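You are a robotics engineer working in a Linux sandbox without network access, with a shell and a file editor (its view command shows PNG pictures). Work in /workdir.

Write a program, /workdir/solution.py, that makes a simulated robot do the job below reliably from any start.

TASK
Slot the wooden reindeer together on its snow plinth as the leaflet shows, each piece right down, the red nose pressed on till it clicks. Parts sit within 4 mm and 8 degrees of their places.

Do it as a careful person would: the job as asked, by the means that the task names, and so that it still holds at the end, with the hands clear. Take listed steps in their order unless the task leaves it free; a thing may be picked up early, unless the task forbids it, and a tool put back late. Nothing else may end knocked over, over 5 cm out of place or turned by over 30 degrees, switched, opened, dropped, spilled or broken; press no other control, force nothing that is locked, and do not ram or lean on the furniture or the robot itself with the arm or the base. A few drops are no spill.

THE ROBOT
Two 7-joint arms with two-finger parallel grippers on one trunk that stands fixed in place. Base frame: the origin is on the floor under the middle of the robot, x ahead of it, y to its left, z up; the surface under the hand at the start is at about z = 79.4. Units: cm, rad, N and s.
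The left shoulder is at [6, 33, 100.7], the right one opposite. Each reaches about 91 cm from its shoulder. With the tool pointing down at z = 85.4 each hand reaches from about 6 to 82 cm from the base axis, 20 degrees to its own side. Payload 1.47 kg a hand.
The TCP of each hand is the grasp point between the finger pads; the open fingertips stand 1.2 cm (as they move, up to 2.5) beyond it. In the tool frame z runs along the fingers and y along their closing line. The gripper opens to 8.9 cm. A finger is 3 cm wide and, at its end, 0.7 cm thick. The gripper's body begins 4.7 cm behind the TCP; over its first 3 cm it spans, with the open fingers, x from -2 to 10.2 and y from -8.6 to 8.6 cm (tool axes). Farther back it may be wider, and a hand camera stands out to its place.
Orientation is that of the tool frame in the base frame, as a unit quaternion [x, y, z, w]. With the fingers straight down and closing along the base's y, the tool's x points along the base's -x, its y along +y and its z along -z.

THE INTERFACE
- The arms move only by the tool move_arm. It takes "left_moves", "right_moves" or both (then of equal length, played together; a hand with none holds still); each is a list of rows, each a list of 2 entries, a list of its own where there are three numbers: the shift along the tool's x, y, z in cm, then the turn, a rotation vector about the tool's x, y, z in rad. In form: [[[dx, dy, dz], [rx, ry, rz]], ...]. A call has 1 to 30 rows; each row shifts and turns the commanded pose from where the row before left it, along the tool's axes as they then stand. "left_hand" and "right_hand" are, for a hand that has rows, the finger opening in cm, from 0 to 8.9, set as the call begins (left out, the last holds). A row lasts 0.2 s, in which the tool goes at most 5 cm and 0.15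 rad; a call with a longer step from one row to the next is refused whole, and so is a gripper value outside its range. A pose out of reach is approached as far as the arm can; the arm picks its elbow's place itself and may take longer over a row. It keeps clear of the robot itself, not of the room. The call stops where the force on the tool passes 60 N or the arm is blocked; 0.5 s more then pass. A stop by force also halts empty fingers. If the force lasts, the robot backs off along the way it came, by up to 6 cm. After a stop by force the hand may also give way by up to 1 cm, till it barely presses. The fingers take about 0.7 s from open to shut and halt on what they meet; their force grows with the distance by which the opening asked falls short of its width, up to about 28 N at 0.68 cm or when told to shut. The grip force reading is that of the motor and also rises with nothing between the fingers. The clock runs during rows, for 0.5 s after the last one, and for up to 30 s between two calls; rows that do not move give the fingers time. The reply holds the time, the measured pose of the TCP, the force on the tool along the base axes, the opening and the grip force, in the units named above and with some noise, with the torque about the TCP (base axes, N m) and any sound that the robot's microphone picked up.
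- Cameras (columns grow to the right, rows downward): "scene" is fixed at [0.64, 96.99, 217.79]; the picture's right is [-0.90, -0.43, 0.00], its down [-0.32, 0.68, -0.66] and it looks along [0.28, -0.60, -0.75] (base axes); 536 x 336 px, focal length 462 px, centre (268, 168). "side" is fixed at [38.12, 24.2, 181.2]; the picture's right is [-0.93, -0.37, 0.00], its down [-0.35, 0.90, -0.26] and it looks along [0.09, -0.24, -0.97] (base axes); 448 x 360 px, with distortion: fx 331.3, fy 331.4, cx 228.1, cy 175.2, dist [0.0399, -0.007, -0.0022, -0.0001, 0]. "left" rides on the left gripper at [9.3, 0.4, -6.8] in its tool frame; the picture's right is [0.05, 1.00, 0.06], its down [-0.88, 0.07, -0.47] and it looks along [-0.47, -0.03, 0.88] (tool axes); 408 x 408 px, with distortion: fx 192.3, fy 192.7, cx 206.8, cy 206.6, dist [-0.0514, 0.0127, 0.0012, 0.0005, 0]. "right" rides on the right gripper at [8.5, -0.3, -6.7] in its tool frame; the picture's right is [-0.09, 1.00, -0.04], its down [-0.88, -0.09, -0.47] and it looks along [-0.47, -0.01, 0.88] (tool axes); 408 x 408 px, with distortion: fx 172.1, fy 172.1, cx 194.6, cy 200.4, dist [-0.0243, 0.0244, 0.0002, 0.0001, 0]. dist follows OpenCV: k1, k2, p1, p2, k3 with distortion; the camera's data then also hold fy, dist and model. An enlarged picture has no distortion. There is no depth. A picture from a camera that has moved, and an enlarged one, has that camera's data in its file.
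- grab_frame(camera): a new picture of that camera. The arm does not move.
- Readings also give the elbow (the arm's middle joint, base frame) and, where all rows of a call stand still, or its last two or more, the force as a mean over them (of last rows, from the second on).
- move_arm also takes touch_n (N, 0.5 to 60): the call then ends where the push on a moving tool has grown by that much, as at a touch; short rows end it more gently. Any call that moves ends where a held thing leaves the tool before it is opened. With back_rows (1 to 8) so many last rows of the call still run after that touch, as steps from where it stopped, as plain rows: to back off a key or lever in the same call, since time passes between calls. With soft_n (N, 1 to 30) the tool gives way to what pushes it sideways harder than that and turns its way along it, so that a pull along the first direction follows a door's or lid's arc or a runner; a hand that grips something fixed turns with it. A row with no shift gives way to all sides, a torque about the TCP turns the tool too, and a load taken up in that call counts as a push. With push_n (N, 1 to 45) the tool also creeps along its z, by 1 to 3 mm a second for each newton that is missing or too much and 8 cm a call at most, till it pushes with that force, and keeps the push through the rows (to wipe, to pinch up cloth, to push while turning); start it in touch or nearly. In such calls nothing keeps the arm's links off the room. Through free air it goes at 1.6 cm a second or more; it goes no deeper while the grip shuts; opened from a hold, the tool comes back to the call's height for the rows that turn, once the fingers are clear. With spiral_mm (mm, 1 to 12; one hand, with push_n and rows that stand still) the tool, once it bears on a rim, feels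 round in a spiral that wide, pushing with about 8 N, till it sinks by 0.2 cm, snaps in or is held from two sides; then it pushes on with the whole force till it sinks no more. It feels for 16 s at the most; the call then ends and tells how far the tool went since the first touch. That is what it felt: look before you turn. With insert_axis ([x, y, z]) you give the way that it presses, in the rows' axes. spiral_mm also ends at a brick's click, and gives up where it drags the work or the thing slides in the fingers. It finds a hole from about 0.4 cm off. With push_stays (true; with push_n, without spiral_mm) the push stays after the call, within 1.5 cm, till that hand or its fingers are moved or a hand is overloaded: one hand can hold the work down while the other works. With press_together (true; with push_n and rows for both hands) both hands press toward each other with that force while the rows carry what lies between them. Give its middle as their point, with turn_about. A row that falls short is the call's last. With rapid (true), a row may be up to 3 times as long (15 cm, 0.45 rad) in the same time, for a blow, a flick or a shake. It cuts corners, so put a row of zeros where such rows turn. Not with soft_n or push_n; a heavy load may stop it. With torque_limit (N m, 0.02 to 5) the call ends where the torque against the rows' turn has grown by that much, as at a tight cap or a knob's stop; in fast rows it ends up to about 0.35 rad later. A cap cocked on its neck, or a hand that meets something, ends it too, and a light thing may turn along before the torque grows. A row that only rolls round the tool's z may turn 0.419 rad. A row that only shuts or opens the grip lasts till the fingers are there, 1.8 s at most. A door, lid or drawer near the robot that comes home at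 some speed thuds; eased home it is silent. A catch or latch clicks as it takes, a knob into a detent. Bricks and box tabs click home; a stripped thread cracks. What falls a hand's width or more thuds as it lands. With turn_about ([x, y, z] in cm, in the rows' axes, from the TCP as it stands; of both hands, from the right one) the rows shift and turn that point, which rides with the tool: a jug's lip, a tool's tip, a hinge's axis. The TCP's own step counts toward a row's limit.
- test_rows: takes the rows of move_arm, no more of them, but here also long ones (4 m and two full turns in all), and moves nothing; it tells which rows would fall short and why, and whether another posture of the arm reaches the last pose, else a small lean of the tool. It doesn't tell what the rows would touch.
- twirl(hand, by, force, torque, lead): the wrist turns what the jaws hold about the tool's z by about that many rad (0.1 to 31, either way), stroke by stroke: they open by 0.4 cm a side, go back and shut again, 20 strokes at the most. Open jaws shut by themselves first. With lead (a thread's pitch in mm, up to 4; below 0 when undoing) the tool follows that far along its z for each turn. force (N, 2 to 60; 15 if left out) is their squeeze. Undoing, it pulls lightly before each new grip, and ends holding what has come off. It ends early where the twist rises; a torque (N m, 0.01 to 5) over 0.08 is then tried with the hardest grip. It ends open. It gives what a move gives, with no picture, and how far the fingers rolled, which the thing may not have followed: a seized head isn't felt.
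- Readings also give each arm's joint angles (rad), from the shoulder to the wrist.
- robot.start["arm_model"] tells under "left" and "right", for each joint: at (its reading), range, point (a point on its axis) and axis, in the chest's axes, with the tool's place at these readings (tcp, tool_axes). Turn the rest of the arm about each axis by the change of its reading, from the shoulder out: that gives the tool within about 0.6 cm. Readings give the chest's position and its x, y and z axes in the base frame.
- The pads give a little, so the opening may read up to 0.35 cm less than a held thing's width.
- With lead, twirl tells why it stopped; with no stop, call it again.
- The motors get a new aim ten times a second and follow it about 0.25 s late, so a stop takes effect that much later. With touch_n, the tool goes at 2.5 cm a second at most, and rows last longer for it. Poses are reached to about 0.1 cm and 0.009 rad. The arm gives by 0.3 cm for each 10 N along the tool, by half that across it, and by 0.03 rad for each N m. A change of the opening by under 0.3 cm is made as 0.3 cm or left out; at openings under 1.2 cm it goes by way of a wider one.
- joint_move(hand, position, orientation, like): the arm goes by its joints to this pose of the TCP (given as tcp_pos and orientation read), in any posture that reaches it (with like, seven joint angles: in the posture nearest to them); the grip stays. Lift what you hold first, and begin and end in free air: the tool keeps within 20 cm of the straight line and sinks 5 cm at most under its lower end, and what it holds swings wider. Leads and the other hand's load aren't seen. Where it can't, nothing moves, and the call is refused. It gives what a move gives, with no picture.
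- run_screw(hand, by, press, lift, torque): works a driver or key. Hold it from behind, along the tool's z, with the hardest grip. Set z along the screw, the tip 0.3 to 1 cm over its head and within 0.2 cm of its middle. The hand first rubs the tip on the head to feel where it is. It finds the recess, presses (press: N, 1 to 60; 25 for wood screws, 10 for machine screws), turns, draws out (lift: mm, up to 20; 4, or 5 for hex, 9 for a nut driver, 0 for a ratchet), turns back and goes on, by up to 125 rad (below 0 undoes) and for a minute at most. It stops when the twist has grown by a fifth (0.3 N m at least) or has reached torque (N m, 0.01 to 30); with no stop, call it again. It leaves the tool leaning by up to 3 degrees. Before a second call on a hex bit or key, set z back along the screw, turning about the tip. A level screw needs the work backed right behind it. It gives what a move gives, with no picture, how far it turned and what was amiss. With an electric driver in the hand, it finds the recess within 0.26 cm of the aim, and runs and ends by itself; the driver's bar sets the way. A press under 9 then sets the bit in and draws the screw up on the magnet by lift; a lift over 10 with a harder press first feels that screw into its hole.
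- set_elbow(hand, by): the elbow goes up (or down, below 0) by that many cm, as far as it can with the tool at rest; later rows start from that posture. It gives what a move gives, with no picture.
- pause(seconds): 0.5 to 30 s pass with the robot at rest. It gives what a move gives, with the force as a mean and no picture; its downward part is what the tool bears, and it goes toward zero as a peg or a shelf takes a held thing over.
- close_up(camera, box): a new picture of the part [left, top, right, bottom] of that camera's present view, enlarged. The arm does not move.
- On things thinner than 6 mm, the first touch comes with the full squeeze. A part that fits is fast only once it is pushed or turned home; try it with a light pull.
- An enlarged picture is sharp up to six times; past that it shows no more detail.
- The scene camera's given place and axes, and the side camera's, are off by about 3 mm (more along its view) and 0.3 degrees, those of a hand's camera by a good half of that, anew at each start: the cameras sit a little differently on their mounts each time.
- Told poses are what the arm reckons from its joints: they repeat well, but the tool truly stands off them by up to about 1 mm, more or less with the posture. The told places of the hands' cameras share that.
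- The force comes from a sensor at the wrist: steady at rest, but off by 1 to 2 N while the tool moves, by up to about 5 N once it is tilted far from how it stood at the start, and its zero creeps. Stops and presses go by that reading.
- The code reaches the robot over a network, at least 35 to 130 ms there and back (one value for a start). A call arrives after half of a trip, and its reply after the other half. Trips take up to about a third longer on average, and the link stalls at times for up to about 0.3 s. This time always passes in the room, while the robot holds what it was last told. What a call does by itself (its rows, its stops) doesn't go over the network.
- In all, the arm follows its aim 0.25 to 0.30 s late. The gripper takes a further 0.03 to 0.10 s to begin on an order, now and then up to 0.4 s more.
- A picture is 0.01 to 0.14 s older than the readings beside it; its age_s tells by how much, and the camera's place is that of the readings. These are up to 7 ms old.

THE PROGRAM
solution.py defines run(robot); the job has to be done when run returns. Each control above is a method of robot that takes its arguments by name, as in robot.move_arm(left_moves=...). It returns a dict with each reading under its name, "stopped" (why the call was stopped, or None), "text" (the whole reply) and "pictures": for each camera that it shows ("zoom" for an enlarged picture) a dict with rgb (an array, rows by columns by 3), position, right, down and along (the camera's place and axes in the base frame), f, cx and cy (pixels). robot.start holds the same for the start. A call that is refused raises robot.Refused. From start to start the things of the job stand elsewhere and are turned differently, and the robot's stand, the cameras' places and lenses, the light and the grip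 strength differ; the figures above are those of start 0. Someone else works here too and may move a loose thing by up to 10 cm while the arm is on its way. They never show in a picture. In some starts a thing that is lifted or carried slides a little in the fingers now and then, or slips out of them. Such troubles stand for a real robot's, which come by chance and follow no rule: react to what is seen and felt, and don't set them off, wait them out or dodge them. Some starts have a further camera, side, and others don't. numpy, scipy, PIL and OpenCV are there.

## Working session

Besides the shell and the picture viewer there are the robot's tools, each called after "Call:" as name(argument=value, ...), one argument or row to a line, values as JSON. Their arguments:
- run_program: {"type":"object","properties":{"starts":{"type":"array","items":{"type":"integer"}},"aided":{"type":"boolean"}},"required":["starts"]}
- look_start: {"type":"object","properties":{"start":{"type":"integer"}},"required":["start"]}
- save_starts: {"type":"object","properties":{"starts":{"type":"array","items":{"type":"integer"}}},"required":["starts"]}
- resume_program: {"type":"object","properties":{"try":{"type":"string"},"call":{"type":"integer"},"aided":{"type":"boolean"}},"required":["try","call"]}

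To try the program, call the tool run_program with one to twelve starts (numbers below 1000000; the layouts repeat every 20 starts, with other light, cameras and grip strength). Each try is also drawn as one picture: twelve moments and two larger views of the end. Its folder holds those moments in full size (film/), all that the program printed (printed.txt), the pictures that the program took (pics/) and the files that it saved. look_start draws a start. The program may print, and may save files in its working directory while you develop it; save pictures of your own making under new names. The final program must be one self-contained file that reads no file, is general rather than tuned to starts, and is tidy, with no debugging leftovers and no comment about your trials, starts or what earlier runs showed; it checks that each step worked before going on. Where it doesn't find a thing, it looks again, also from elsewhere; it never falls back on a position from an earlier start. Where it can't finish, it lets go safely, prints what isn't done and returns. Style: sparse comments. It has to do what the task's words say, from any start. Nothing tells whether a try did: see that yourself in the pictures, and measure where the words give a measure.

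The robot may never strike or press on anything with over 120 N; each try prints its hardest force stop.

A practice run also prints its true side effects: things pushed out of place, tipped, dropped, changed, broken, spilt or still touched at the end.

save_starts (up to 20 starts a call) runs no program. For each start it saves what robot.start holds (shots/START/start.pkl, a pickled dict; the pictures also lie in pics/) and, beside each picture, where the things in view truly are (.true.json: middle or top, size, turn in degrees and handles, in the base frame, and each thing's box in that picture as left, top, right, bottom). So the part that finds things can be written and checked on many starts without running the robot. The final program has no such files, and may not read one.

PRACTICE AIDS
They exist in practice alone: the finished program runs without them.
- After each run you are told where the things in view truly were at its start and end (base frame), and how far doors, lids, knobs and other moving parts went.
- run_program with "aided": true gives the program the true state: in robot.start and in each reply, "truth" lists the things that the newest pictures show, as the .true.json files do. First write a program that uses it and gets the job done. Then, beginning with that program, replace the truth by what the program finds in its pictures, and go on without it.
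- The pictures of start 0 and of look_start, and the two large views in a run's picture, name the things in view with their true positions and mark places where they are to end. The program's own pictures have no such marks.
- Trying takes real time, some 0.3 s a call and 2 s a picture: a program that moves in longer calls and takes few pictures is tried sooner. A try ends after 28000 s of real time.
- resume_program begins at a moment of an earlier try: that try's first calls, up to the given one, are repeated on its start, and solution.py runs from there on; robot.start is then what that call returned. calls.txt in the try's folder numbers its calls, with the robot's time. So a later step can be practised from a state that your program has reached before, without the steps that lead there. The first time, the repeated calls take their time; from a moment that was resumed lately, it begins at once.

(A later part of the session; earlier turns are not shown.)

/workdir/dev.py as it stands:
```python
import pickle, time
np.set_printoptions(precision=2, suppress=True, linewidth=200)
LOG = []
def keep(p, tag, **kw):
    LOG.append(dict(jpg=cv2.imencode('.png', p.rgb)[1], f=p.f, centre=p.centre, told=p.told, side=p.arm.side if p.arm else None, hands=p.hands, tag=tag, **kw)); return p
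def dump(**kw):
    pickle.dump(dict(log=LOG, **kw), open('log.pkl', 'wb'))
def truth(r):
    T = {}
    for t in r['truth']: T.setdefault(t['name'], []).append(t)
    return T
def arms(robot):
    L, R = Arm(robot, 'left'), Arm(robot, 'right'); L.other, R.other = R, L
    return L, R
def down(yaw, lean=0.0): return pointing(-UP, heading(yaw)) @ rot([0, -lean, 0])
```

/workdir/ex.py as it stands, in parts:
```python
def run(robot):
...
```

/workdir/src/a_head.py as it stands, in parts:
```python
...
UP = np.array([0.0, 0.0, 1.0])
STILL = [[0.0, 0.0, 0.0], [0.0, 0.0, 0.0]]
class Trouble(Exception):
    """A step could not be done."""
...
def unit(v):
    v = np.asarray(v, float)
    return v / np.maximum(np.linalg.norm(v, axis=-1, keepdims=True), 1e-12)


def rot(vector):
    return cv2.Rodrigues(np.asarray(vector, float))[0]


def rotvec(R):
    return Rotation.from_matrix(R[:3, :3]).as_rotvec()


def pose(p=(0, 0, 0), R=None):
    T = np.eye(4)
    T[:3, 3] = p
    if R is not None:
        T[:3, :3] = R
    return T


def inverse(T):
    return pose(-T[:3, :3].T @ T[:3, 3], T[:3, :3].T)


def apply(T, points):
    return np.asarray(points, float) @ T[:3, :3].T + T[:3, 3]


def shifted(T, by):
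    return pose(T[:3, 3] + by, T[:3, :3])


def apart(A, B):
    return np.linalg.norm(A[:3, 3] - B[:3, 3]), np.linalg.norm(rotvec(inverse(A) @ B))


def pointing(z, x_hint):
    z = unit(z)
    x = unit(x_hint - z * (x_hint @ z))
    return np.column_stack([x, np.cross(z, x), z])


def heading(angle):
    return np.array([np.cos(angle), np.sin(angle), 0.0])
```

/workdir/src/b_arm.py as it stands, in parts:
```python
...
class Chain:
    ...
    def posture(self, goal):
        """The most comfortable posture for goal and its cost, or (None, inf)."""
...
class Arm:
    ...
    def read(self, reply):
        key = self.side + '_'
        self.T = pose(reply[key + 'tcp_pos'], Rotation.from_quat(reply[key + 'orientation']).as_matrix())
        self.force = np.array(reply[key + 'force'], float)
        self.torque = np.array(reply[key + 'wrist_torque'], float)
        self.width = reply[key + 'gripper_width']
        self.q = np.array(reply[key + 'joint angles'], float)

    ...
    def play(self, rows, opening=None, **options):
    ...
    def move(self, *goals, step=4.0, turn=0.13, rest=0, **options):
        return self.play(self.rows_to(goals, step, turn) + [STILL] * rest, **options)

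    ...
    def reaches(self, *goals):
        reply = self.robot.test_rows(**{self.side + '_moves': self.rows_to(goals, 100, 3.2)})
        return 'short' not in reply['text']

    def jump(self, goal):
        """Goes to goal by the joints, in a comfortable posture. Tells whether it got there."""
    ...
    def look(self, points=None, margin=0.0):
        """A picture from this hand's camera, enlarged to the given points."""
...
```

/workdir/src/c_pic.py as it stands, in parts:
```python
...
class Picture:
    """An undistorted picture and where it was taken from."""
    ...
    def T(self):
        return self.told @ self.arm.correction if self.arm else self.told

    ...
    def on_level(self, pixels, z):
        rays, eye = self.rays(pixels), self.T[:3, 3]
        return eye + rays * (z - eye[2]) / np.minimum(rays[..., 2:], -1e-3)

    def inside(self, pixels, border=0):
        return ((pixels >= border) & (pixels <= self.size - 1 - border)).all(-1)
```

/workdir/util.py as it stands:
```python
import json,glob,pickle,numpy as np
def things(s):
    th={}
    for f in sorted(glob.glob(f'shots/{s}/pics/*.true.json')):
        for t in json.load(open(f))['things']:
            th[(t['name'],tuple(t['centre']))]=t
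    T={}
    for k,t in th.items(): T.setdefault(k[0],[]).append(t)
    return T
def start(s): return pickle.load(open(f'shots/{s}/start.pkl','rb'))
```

View /workdir/v/a.png

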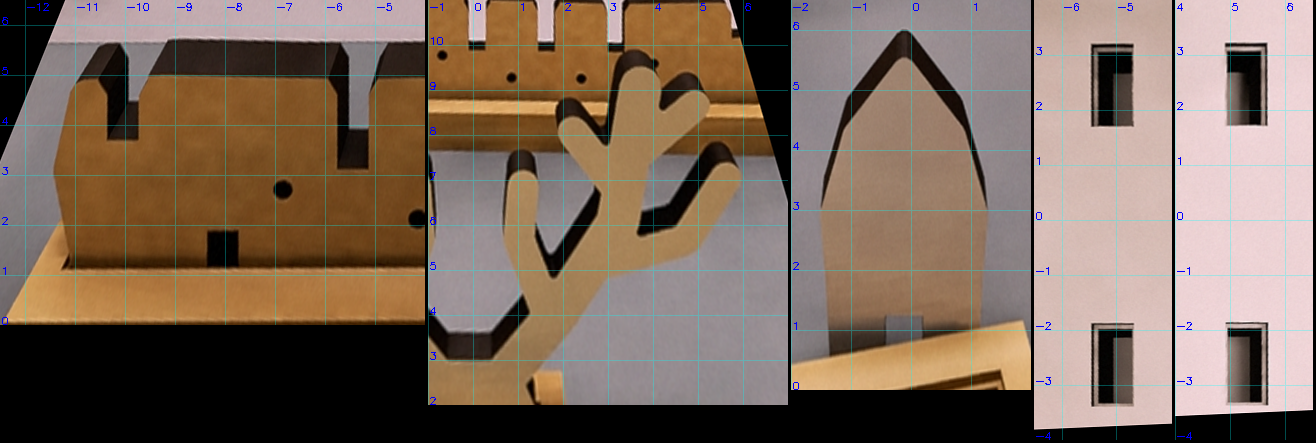

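```bash
cd /workdir; cat > src/d_shapes.py <<'E'
# ---------------------------------------------------------------- the kit
# Outlines in cm at nominal size, anticlockwise; the kit's true stretch is measured in the run.

THICK, PLINTH_HIGH, NOSE_RADIUS, NOSE_FLAT = 0.6, 1.8, 1.0, 0.8
LEG_X, HOLE_Y = 5.2, 2.5
PEG = np.array([13.3, 0.0, 10.35])
PEG_HIGH = 0.9

HALF_OUTLINES = {
    'legs': [(0, 7.6), (0.8, 7.3), (1.5, 6.0), (1.85, 4.2), (1.85, 0.25), (2.0, 0), (3.05, 0), (3.2, 0.25),
             (3.2, 1.7), (2.9, 4.2), (3.1, 8.0), (2.7, 10.3), (1.6, 11.8), (0.52, 11.8), (0.32, 11.5), (0.32, 9.8)],
    'rib': [(0.32, 2.8), (0.32, 0.3), (0.52, 0), (1.6, 0), (2.25, 1.1), (2.4, 2.6), (2.25, 4.0), (1.6, 5.2),
            (0.75, 5.78)],
    'saddle': [(0.32, 2.8), (0.32, 0.3), (0.52, 0), (2.05, 0), (2.65, 1.0), (2.8, 2.5), (2.7, 3.95),
               (2.0, 5.75), (0.85, 6.39)],
    'tail': [(0.32, 1.2), (0.32, 0.3), (0.52, 0), (1.2, 0), (1.39, 3.0), (1.0, 4.35), (0, 5.6)],
    'ears': [(0.32, 1.2), (0.32, 0.3), (0.52, 0), (1.42, 0), (1.48, 1.25), (2.5, 1.45), (3.6, 2.35), (4.02, 3.4),
             (3.9, 3.55), (2.8, 3.38), (1.12, 2.42), (0.82, 2.68)],
    'antlers': [(0.32, 1.4), (0.32, 0.3), (0.52, 0), (1.5, 0), (1.5, 2.05), (1.25, 2.6), (2.3, 3.9), (3.05, 4.95),
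                (5.0, 5.5), (6.03, 7.1), (5.95, 7.5), (5.5, 7.5), (4.55, 6.1), (3.72, 5.9), (4.0, 7.5),
                (5.25, 8.55), (5.3, 9.0), (4.9, 9.15), (4.22, 8.7), (4.25, 9.35), (3.85, 9.68), (3.4, 9.4),
                (3.12, 7.85), (2.5, 8.5), (2.1, 8.5), (1.98, 8.1), (2.9, 6.85), (2.8, 6.3), (1.88, 4.95),
                (1.45, 5.9), (1.5, 7.1), (1.2, 7.35), (0.87, 7.15), (0.8, 5.7), (1.33, 4.2), (0.5, 3.15)],
}
BODY_OUTLINE = [
    (-7.0, 0), (-5.72, 0), (-5.52, 0.3), (-5.52, 2.0), (-4.88, 2.0), (-4.88, 0.3), (-4.68, 0), (4.68, 0),
    (4.88, 0.3), (4.88, 2.0), (5.52, 2.0), (5.52, 0.3), (5.72, 0), (6.6, 0), (7.4, 0.45), (8.2, 2.4), (8.6, 5.4),
    (9.35, 7.75), (10.8, 8.25), (13.7, 8.6), (14.4, 9.4), (14.25, 10.3), (12.3, 10.35), (11.6, 10.8),
    (10.45, 11.65), (9.82, 11.7), (9.62, 11.4), (9.62, 10.4), (8.98, 10.4), (8.98, 11.4), (8.78, 11.7),
    (7.52, 11.7), (7.32, 11.4), (7.32, 10.4), (6.68, 10.4), (6.68, 11.4), (6.48, 11.7), (6.0, 11.6), (5.35, 7.5),
    (4.35, 5.6), (3.1, 5.2), (2.92, 4.9), (2.92, 3.2), (2.28, 3.2), (2.28, 4.7), (2.08, 5.0), (0.52, 5.0),
    (0.32, 4.7), (0.32, 3.2), (-0.32, 3.2), (-0.32, 4.7), (-0.52, 5.0), (-2.08, 5.0), (-2.28, 4.7), (-2.28, 3.2),
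    (-2.92, 3.2), (-2.92, 4.7), (-3.12, 5.0), (-6.68, 5.05), (-6.88, 4.7), (-6.88, 3.8), (-7.52, 3.8),
    (-7.52, 4.7), (-7.7, 5.0), (-8.15, 4.8), (-8.62, 3.1), (-8.2, 0.9)]

E
cat > src/e_model.py <<'E'
# The holders on the board: part, place in the plinth's axes, length.
HOLDERS = [('legs', -19, 5.5, 7.6), ('legs', -31, 5.5, 7.6), ('body', 22.5, 5.5, 17.4), ('rib', -19, -4, 5.9),
           ('rib', -31, -4, 5.9), ('saddle', -25, -13.5, 6.7), ('tail', 17, -14.5, 3.9),
           ('ears', 31, -14.5, 4.3), ('antlers', 25, -5, 4.3)]
HOLDER_WIDE, HOLDER_HIGH = 1.9, 1.2
BOARD = (-37.0, 39.0, -19.0, 10.0)
BOARD_THICK = 0.9


def mirrored(half):
    return list(half) + [(-x, z) for x, z in reversed(half) if x > 0]


def rectangle(x, y, length, width):
    return [(x + a * length / 2, y + b * width / 2) for a, b in ((-1, -1), (1, -1), (1, 1), (-1, 1))]


class Plate:
    """Outlines (the first one anticlockwise, holes clockwise) drawn out along a third axis."""

    CELL = 0.02

    def __init__(self, loops, thick=THICK, lying=False, spacing=0.16):
        self.loops = [np.array(loop, float) for loop in loops]
        self.half = thick / 2
        self.frame = pose([0, 0, self.half]) if lying else pose(R=rot([np.pi / 2, 0, 0]))
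        self.low = np.r_[self.loops[0].min(0), -self.half]
        self.high = np.r_[self.loops[0].max(0), self.half]
        points, tangents = [], []
        for loop in self.loops:
            for a, b in zip(loop, np.roll(loop, -1, 0)):
                n = max(1, int(round(np.linalg.norm(b - a) / spacing)))
                points.append(a + np.outer((np.arange(n) + 0.5) / n, b - a))
                tangents.append(np.tile(unit(b - a), (n, 1)))
        self.points, self.tangents = np.vstack(points), np.vstack(tangents)
        self.normals = self.tangents[:, ::-1] * [1, -1]
        self.origin = self.low[:2] - 0.1
        self.mask = np.zeros(np.ceil((self.high[:2] + 0.1 - self.origin) / self.CELL).astype(int)[::-1], np.uint8)
        cv2.fillPoly(self.mask, [np.round((v - self.origin) / self.CELL).astype(np.int32) for v in self.loops], 1)
        depth = cv2.distanceTransform(self.mask, cv2.DIST_L2, 3)[7::15, 7::15] * self.CELL
        cells = np.argwhere(depth > 0)
        self.area = (cells[:, ::-1] * 15 + 7) * self.CELL + self.origin
        self.inner = self.area[depth[depth > 0] > 0.2]

    def covers(self, points):
        cell = ((points[..., :2] - self.origin) / self.CELL + 0.5).astype(int)
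        rows, columns = self.mask.shape
        return self.mask[np.clip(cell[..., 1], 0, rows - 1), np.clip(cell[..., 0], 0, columns - 1)] > 0

    def hides(self, eye, points):
        """Which points the plate hides from the eye, all in the plate's axes."""
        way = unit(eye - points)
        near, far = box_span(points, way, self.low, self.high)
        near = np.maximum(near, 0.12)
        hit = far > near + 0.02
        steps = near[hit, None] + (far - near)[hit, None] * np.linspace(0.02, 0.98, 20)
        hit[hit] = self.covers(points[hit, None] + steps[..., None] * way[hit, None]).any(1)
        return hit

    def edges(self, eye):
        """Edge points facing the eye: place, tangent, outward way, whether the face (not the cut) lies inside."""
        cut = ((eye[:2] - self.points) * self.normals).sum(1) > 0
        found = []
        for sign in (-1, 1):
            face = sign * eye[2] > self.half
            keep = cut | face
            zero = np.zeros(keep.sum())
            out = np.c_[self.normals[keep], zero] if face else np.c_[zero, zero, zero + sign]
            found.append((np.c_[self.points[keep], zero + sign * self.half], np.c_[self.tangents[keep], zero],
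                          out, zero + face, np.c_[self.normals[keep], zero + sign]))
        loop = self.loops[0]
        before, after = unit(loop - np.roll(loop, 1, 0)), unit(np.roll(loop, -1, 0) - loop)
        shown = [((eye[:2] - loop) * t[:, ::-1] * [1, -1]).sum(1) > 0 for t in (before, after)]
        keep = (shown[0] != shown[1]) & (before[:, 0] * after[:, 1] > before[:, 1] * after[:, 0])
        zero = np.zeros(keep.sum())
        out = np.where(shown[0][:, None], before, -after)[keep]
        for level in (-0.5, 0.0, 0.5):
            found.append((np.c_[loop[keep], zero + level * self.half], np.c_[zero, zero, zero + 1],
                          np.c_[out, zero], zero, np.c_[unit(before - after)[keep], zero]))
        return [np.concatenate(column) for column in zip(*found)]


def box_span(points, way, low, high):
    way = np.where(np.abs(way) < 1e-9, 1e-9, way)
    a, b = (low - points) / way, (high - points) / way
    return np.minimum(a, b).max(-1), np.maximum(a, b).min(-1)


def make_plates():
    plates = {name: Plate([mirrored(half)]) for name, half in HALF_OUTLINES.items()}
    plates['body'] = Plate([BODY_OUTLINE])
    angles = np.linspace(0, 2 * np.pi, 96, endpoint=False)
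    holes = [rectangle(a * LEG_X, b * HOLE_Y, 0.8, 1.5)[::-1] for a in (-1, 1) for b in (-1, 1)]
    plates['plinth'] = Plate([np.c_[10.8 * np.cos(angles), 6 * np.sin(angles)]] + holes, PLINTH_HIGH, True)
    return plates


class Thing:
    """A plate at a pose. `stretch` (level, upright) is shared by the whole kit."""

    def __init__(self, kind, plate, stretch, T=None):
        self.kind, self.plate, self.stretch, self.T = kind, plate, stretch, T

    @property
    def scale(self):
        return self.stretch[[0, 0, 1]]

    @property
    def shaping(self):
        return np.diag(np.r_[self.scale, 1]) @ self.plate.frame

    @property
    def A(self):
        return self.T @ self.shaping

    def at(self, points):
        return apply(self.T, np.asarray(points, float) * self.scale)

    @property
    def middle(self):
        return apply(self.A, (self.plate.low + self.plate.high) / 2)

    def outline(self):
        loop = self.plate.loops[0]
        return apply(self.A, np.vstack([np.c_[loop, np.full(len(loop), s * self.plate.half)] for s in (-1, 1)]))

    def cloud(self):
        flat = np.vstack([self.plate.points[::2], self.plate.inner[::5]])
        return apply(self.A, np.vstack([np.c_[flat, np.full(len(flat), s * self.plate.half)] for s in (-1, 1)]))

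    def hides(self, eye, points):
        back = np.linalg.inv(self.A)
        return self.plate.hides(apply(back, eye), apply(back, points))


def fingertip(opening):
    """How far the fingertips stand beyond the TCP."""
    return np.interp(opening, [0, 2.5, 4.5, 6.5, 8.9], [2.5, 2.5, 2.35, 2.0, 1.2])


def hand_boxes(opening):
    """The hand as boxes (low corner, high corner) in the tool's axes."""
    w, tip = opening / 2, fingertip(opening)
    boxes = [((-2.4, -5.3, -8), (2.4, 5.3, -4.5)), ((-3.9, -5.5, -30), (3.9, 5.5, -8)),
             ((-5.0, -2.0, -11), (0, 2.0, -6.0)), ((3, -0.9, -12), (8, 0.9, -7.8)),
             ((7.2, -2.0, -10.8), (11.8, 2.0, -5.6))]
    finger = [(1.5, w, w + 0.7, 0, 4.0), (0.95, w, w + 1.25, 0.9, 4.0), (1.6, w, w + 1.7, 3.9, 7.5),
              (1.0, w, w + 2.9, 4.7, 7.5), (1.0, w, w + 4.1, 5.6, 8.0), (1.0, w, min(w + 5.4, 8.6), 6.5, 9.5)]
    for half, inner, outer, start, end in finger:
        boxes += [((-half, inner, tip - end), (half, outer, tip - start)),
                  ((-half, -outer, tip - end), (half, -inner, tip - start))]
    return np.array(boxes)


def hand_hides(T, opening, eye, points):
    points = apply(inverse(T), points)
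    way = apply(inverse(T), eye) - points
    length = np.linalg.norm(way, axis=1)
    boxes = hand_boxes(opening)[:, :, None]
    near, far = box_span(points, way / length[:, None], boxes[:, 0] - [0.15, 0.03, 0.15],
                         boxes[:, 1] + [0.15, 0.03, 0.15])
    return ((far > np.maximum(near, 0)) & (far < length - 3)).any(0)


def hand_clearance(T, opening, points):
    points = apply(inverse(T), points)
    points = points[(np.abs(points - [3, 0, -12]) < [11, 11, 17]).all(1)]
    if not len(points):
        return 2.0
    boxes = hand_boxes(opening)[:, :, None]
    gap = np.maximum(boxes[:, 0] - points, points - boxes[:, 1])
    return min(2.0, (np.linalg.norm(np.maximum(gap, 0), axis=2) + np.minimum(gap.max(2), 0)).min())


def hand_lowest(T, opening):
    boxes = hand_boxes(opening)
    return T[2, 3] + (boxes * T[2, :3]).min(1).sum(1).min()


E
cat > src/f_plinth.py <<'E'
# ---------------------------------------------------------------- finding the plinth

def ovals(picture):
    """Bright blobs that are level ovals of the plinth's proportions: (ray per cm of drop, length per cm, yaw)."""
    grey = cv2.GaussianBlur(cv2.cvtColor(picture.rgb, cv2.COLOR_RGB2GRAY), (0, 0), 0.7)
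    eye, found = picture.T[:3, 3], []
    for level in range(90, 250, 10):
        for contour in cv2.findContours((grey > level).astype(np.uint8), cv2.RETR_LIST, cv2.CHAIN_APPROX_NONE)[0]:
            if cv2.contourArea(contour, True) > -200:
                continue
            flat = picture.on_level(contour[:, 0], eye[2] - 100)[:, :2] - eye[:2]
            middle, (short, long), angle = cv2.fitEllipse(flat.astype(np.float32))
            if not 1.62 * short < long < 2.0 * short:
                continue
            yaw = np.radians(angle + 90)
            local = (flat - middle) @ rot(UP * yaw)[:2, :2] / [long / 2, short / 2]
            rough = np.std(np.linalg.norm(local, axis=1))
            if rough < 0.03:
                found.append((rough, np.r_[middle, -100] / 100, long / 100, yaw))
    kept = []
    for _, ray, length, yaw in sorted(found, key=lambda f: f[0]):
        if all(np.linalg.norm(ray - other[1]) > length / 3 for other in kept):
            kept.append((eye, ray, length, yaw))
    return kept


def match_ovals(found):
    """The plinth's pose and level stretch from two views that agree, or None."""
    best = (np.inf, None)
    for i, a in enumerate(found):
        for b in found[:i]:
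            if np.linalg.norm(np.cross(unit(a[1]), unit(b[1]))) < 0.15 or abs(np.sin(a[3] - b[3])) > 0.12:
                continue
            drops = np.linalg.lstsq(np.c_[a[1], -b[1]], b[0] - a[0], rcond=None)[0]
            tops = [v[0] + v[1] * drop for v, drop in zip((a, b), drops)]
            sizes = drops * [a[2], b[2]] / 21.6
            if np.linalg.norm(tops[0] - tops[1]) > 2.5 or sizes.min() < 0.75 or sizes.max() > 1.25 \
                    or np.ptp(sizes) > 0.1 or drops.sum() > best[0]:
                continue
            near = int(np.argmin(drops))
            yaw = (a, b)[near][3] % np.pi - np.pi
            best = (drops.sum(), (pose(tops[near] - UP * PLINTH_HIGH * sizes[near], rot(UP * yaw)), sizes[near]))
    return best[1]


E
cat > lib.py <<'E'
import glob
for _f in ['a_head','c_pic','b_arm']+sorted(x[4:-3] for x in glob.glob('src/[d-z]_*.py')):
    exec(compile(open(f'src/{_f}.py').read(),f'src/{_f}.py','exec'))
from util import *
import time
np.set_printoptions(precision=3,suppress=True,linewidth=200)
E
python3 - <<'E'
from lib import *
for s in range(40):
    d=start(s);t=time.time()
    O=[ovals(Picture(p)) for p in d['pictures'].values()]
    m=match_ovals(sum(O,[]));pl=things(s)['snow plinth'][0]
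    print(s,[len(o) for o in O],None if m is None else ((m[0][:3,3]-[*pl['centre'][:2],pl['foot_top_z'][0]]).round(1),round(np.degrees(rotvec(m[0])[2])-pl['yaw'],1),round(m[1]-pl['size'][0]/21.6,3)),round(time.time()-t,2))
E
```

```text
0 [0, 1, 0, 1] (array([ 0.1, -0.1, -0.4]), np.float64(0.5), np.float64(-0.022)) 0.08
1 [1, 1, 1, 1] (array([-0.3,  0. , -0.3]), np.float64(0.1), np.float64(-0.024)) 0.06
2 [1, 1, 1, 1] (array([ 0.3,  0.2, -0.6]), np.float64(0.3), np.float64(0.015)) 0.06
3 [1, 1, 1, 1] (array([0.1, 0. , 0.1]), np.float64(-0.4), np.float64(-0.004)) 0.07
4 [1, 1, 1, 1] (array([ 0.8, -0.1, -0.3]), np.float64(0.6), np.float64(0.012)) 0.06
5 [1, 1, 1, 0] (array([-0.2,  0.2,  0.5]), np.float64(0.7), np.float64(-0.009)) 0.07
6 [1, 1, 1, 0] (array([-0.1, -0.2, -0.4]), np.float64(-0.3), np.float64(0.001)) 0.06
7 [1, 1, 0, 1] (array([ 0.1, -0. , -0.4]), np.float64(-0.5), np.float64(0.001)) 0.06
8 [1, 1, 0, 1] (array([ 0.2, -0.1,  0.1]), np.float64(-0.9), np.float64(-0.0)) 0.05
9 [1, 0, 0, 0] None 0.06
10 [1, 1, 0, 1] (array([-0. , -0.1,  0.3]), np.float64(-0.1), np.float64(-0.021)) 0.07
11 [1, 1, 0, 1] (array([-0.4, -0.3,  0.7]), np.float64(0.5), np.float64(-0.014)) 0.06
12 [1, 1, 1, 1] (array([-0.1, -0.1,  0.2]), np.float64(0.3), np.float64(0.004)) 0.06
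13 [1, 0, 0, 1] (array([0.4, 0.2, 0.3]), np.float64(-1.0), np.float64(-0.012)) 0.07
14 [1, 0, 1, 1] (array([-0.5,  0.4,  1. ]), np.float64(1.6), np.float64(-0.028)) 0.07
15 [1, 1, 1, 0] (array([-0. ,  0. , -0.1]), np.float64(-0.4), np.float64(-0.002)) 0.06
16 [1, 1, 0, 1] (array([-0.2, -0.3,  0.6]), np.float64(1.0), np.float64(-0.011)) 0.06
17 [1, 0, 0, 1] (array([ 0.3,  0.3, -0.6]), np.float64(0.5), np.float64(-0.002)) 0.07
18 [1, 1, 1, 1] (array([ 0.1,  0. , -0.1]), np.float64(0.1), np.float64(-0.01)) 0.07
19 [1, 0, 0, 1] (array([-0.2, -0.2,  0.2]), np.float64(-0.5), np.float64(0.016)) 0.06
20 [1, 0, 0, 1] (array([-0.2, -0.1, -0.5]), np.float64(-0.3), np.float64(0.014)) 0.07
21 [1, 1, 1, 1] (array([-0.2, -0.2, -0.1]), np.float64(0.4), np.float64(-0.006)) 0.07
22 [1, 1, 1, 1] (array([-0.1,  0.4, -0.1]), np.float64(0.5), np.float64(0.001)) 0.06
23 [1, 1, 1, 1] (array([ 0.1,  0.1, -0.3]), np.float64(-0.3), np.float64(-0.003)) 0.07
24 [1, 1, 1, 0] (array([-0.4, -0. ,  0.5]), np.float64(0.7), np.float64(-0.005)) 0.07
25 [1, 1, 1, 2] (array([-0.3, -0.2,  0.3]), np.float64(0.3), np.float64(-0.006)) 0.07
26 [1, 1, 1, 1] (array([ 0.2, -0.1,  0.2]), np.float64(-0.3), np.float64(-0.021)) 0.08
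27 [1, 1, 1, 1] (array([ 0. ,  0. , -0.1]), np.float64(-0.1), np.float64(-0.01)) 0.07
28 [1, 1, 1, 1] (array([ 0.2, -0.2, -0.2]), np.float64(-0.1), np.float64(-0.018)) 0.07
29 [1, 0, 0, 1] (array([-0.1, -0.1,  0.5]), np.float64(0.3), np.float64(-0.026)) 0.06
30 [1, 1, 1, 0] (array([-0.1, -0.1,  0.1]), np.float64(0.3), np.float64(-0.0)) 0.06
31 [1, 1, 1, 1] (array([-0.1,  0.1, -0.2]), np.float64(0.3), np.float64(0.008)) 0.06
32 [0, 1, 1, 1] (array([ 0.2, -0.3, -0.1]), np.float64(0.3), np.float64(-0.001)) 0.06
33 [1, 1, 1, 0] (array([ 0.3,  0. , -0.2]), np.float64(-0.5), np.float64(-0.004)) 0.06
34 [1, 1, 0, 1] (array([ 0. , -0.4, -0.3]), np.float64(0.9), np.float64(-0.043)) 0.06
35 [1, 1, 1, 1] (array([ 0.1,  0.2, -0.4]), np.float64(-0.1), np.float64(-0.005)) 0.07
36 [1, 1, 0, 1] (array([ 0.1, -0.3, -0. ]), np.float64(0.2), np.float64(-0.01)) 0.07
37 [1, 0, 0, 1] (array([-0. ,  0.4, -0.7]), np.float64(0.6), np.float64(-0.015)) 0.06
38 [1, 1, 1, 1] (array([-0.2, -0.1,  0.6]), np.float64(-0.2), np.float64(-0.011)) 0.06
39 [1, 1, 0, 1] (array([-0.1, -0.3,  0.1]), np.float64(0.8), np.float64(-0.006)) 0.07
```

```bash
cd /workdir; cat > src/m_bench.py <<'E'
# ---------------------------------------------------------------- getting about

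class Bench:
    """What is known of the workplace, and how the hands get about in it."""

    def __init__(self, robot):
        self.robot = robot
        self.left, self.right = self.arms = Arm(robot, 'left'), Arm(robot, 'right')
        self.left.other, self.right.other = self.right, self.left
        self.stretch = np.ones(2)
        self.plates = make_plates()
        self.plinth = Thing('plinth', self.plates['plinth'], self.stretch)
        self.holders, self.parts = [], []
        self.held = {}

    @property
    def level(self):
        return self.plinth.T[2, 3]

    def things(self, but=()):
        return [t for t in [self.plinth] + self.holders + self.parts if t.T is not None and t not in but]

    def obstacles(self, but=()):
        u, high = (v.ravel() for v in np.meshgrid(np.arange(-38, 39, 1.5), np.arange(0, 30, 1.5)))
        leaflet = self.plinth.at(np.c_[u, 12 + 0.5 * high, high])
        carried = [part for part, _ in self.held.values()]
        return np.vstack([leaflet] + [t.cloud() for t in self.things([*but, *carried])])

    def lowest(self, arm, T):
        low = hand_lowest(T, 0.0)
        if arm in self.held:
            part, grasp = self.held[arm]
            low = min(low, apply(T @ grasp @ inverse(part.T), part.outline())[:, 2].min())
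        return low

    def ceiling(self, arm, start, goal):
        """The height that clears everything near the straight way between two poses."""
        unknown = not self.parts or any(part.T is None for part in self.parts)
        top = self.level + (13.5 if unknown else 2.0) * self.stretch[1]
        a, way = start[:2, 3], goal[:2, 3] - start[:2, 3]
        for thing in self.things([part for part, _ in self.held.values()]):
            points = thing.outline()
            along = np.clip((points[:, :2] - a) @ way / max(way @ way, 1e-6), 0, 1)
            near = np.linalg.norm(points[:, :2] - a - along[:, None] * way, axis=1) < 17
            top = max(top, points[near, 2].max(initial=top))
        return top + 2.5

    def travel(self, arm, goal, opening=None, rest=0):
        """Up, across and down to goal. Tells whether the hand got there."""
        ceiling = self.ceiling(arm, arm.T, goal)
        first, last = (shifted(T, UP * max(0, ceiling - self.lowest(arm, T))) for T in (arm.T, goal))
        if apart(first, arm.T)[0] > 0.3:
            arm.move(first)
        if arm.reaches(last, goal):
            direct = apart(last, goal)[0] < 0.3
            arm.move(goal if direct else last, opening=opening, rest=rest if direct else 0, step=4.8, turn=0.145)
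            if direct or apart(arm.T, last)[0] > 2:
                return apart(arm.T, goal)[0] < 1
        else:
            first, last = (shifted(T, UP * max(0, ceiling + 6 - self.lowest(arm, T))) for T in (arm.T, goal))
            arm.move(first, opening=opening)
            if not arm.jump(last):
                return False
        arm.move(goal, rest=rest)
        return apart(arm.T, goal)[0] < 1

    def vantage(self, arm, points, eye):
        """A tool pose that has the camera at eye and the points in view, or None."""
        sight, best = unit(points.mean(0) - eye), (np.inf, None)
        limit = 0.94 * min(arm.lens['rgb'].shape[:2]) / 2 / arm.lens['f']
        for turn in (0.0, 0.5, -0.4, 1.0, 1.5):
            upright = pointing(-UP, heading(np.pi + arm.out * turn))
            axis = upright @ unit([-0.35, 0, 1])
            swing = unit(np.cross(axis, sight)) * np.arccos(np.clip(axis @ sight, -1, 1))
            for share in (0.0, 0.35, 0.7, 1.0):
                R = rot(swing * share) @ upright
                T = pose(eye - R @ arm.mount[:3, 3], R)
                seen = apply(inverse(T @ arm.mount), points)
                lost = (np.abs(seen[:, :2]).max(1) > limit * seen[:, 2]) | hand_hides(T, 8.9, eye, points)
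                cost = 6 * lost.mean() + 0.15 * abs(turn) + 0.1 * share
                if lost.mean() < 0.3 and cost + 0.1 < best[0] and self.lowest(arm, T) > self.ceiling(arm, T, T) - 1:
                    cost += arm.chain.posture(T)[1]
                    if cost < best[0]:
                        best = (cost, T)
        return best[1]

    def view_from(self, arm, points, eye):
        """Brings the camera to eye, or as near to it as is comfortable."""
        easy = arm.chain.shoulder * [0, 0.6, 0] + [34, 0, self.level + 36]
        for share in (0.0, 0.2, 0.45, 0.7, 1.0):
            T = self.vantage(arm, points, eye + share * (easy - eye))
            if T is not None and self.travel(arm, T, 8.9, rest=2):
                print('DBG view', arm.side, share, T[:3, 3], T[:3, 2], arm.q)
                return
        raise Trouble('the %s hand finds no place to look from' % arm.side)

    def patch(self, u, v, high):
        grid = np.meshgrid(np.linspace(*u, 4), np.linspace(*v, 3), [0, high])
        return self.plinth.at(np.stack(grid, -1).reshape(-1, 3))

    def find_plinth(self):
        found = [oval for data in self.robot.start['pictures'].values() for oval in ovals(Picture(data))]
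        high = max(arm.T[2, 3] for arm in self.arms)
        for x, y in ((38, 22), (46, 16), (32, 16), (52, 30)):
            for arm in sorted(self.arms, key=lambda a: a.out * a.T[1, 3]):
                arm.jump(pose([x, arm.out * y, high], pointing(-UP, heading(np.pi))))
            if match_ovals(found) is None:
                for camera in self.robot.start['pictures']:
                    found += ovals(Picture(self.robot.grab_frame(camera=camera)['pictures'][camera]))
            if match_ovals(found) is not None:
                self.plinth.T, self.stretch[:] = match_ovals(found)
                return
        raise Trouble('the plinth was not found')

E
cat > ex.py <<'E'
def run(robot):
    b = Bench(robot); b.find_plinth(); P = b.plinth; P0 = P.T.copy()
    top = P.outline()
    for a in b.arms:
        s = -a.out
        b.view_from(a, top, P.at([s * 2, -9, 26])); keep(a.look(top, 0.8), 'cal')
        R = pointing(-UP, P.T[:3, 0] * -s)
        print(b.travel(a, pose(P.at([s * 3, -2, 27]) - R @ a.mount[:3, 3], R), rest=2), a.q); keep(a.look(top, 0.8), 'cal')
        zone = b.patch((-36, -15), (-16, 8), 6) if a is b.left else b.patch((8, 37), (-19, 8), 6)
        for e in ([s * 24, -8, 38], [s * 12, -24, 32], [s * 36, -24, 32]):
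            b.view_from(a, zone, P.at(e)); keep(a.look(zone, 1.0), 'survey')
        b.view_from(a, top, P.at([s * 24, -19, 22])); keep(a.look(top, 0.8), 'cal')
    dump(P0=P0, stretch=b.stretch, truth=b.left.play([STILL]).get('truth'), mounts={a.side: a.mount for a in b.arms})
E
cat > mk.sh <<'E'
#!/bin/bash
cd /workdir; cat src/a_head.py src/c_pic.py src/b_arm.py $(ls src/[d-z]_*.py) "$@" > solution.py
E
chmod +x mk.sh; ./mk.sh dev.py ex.py
```

```text
(no output)
```

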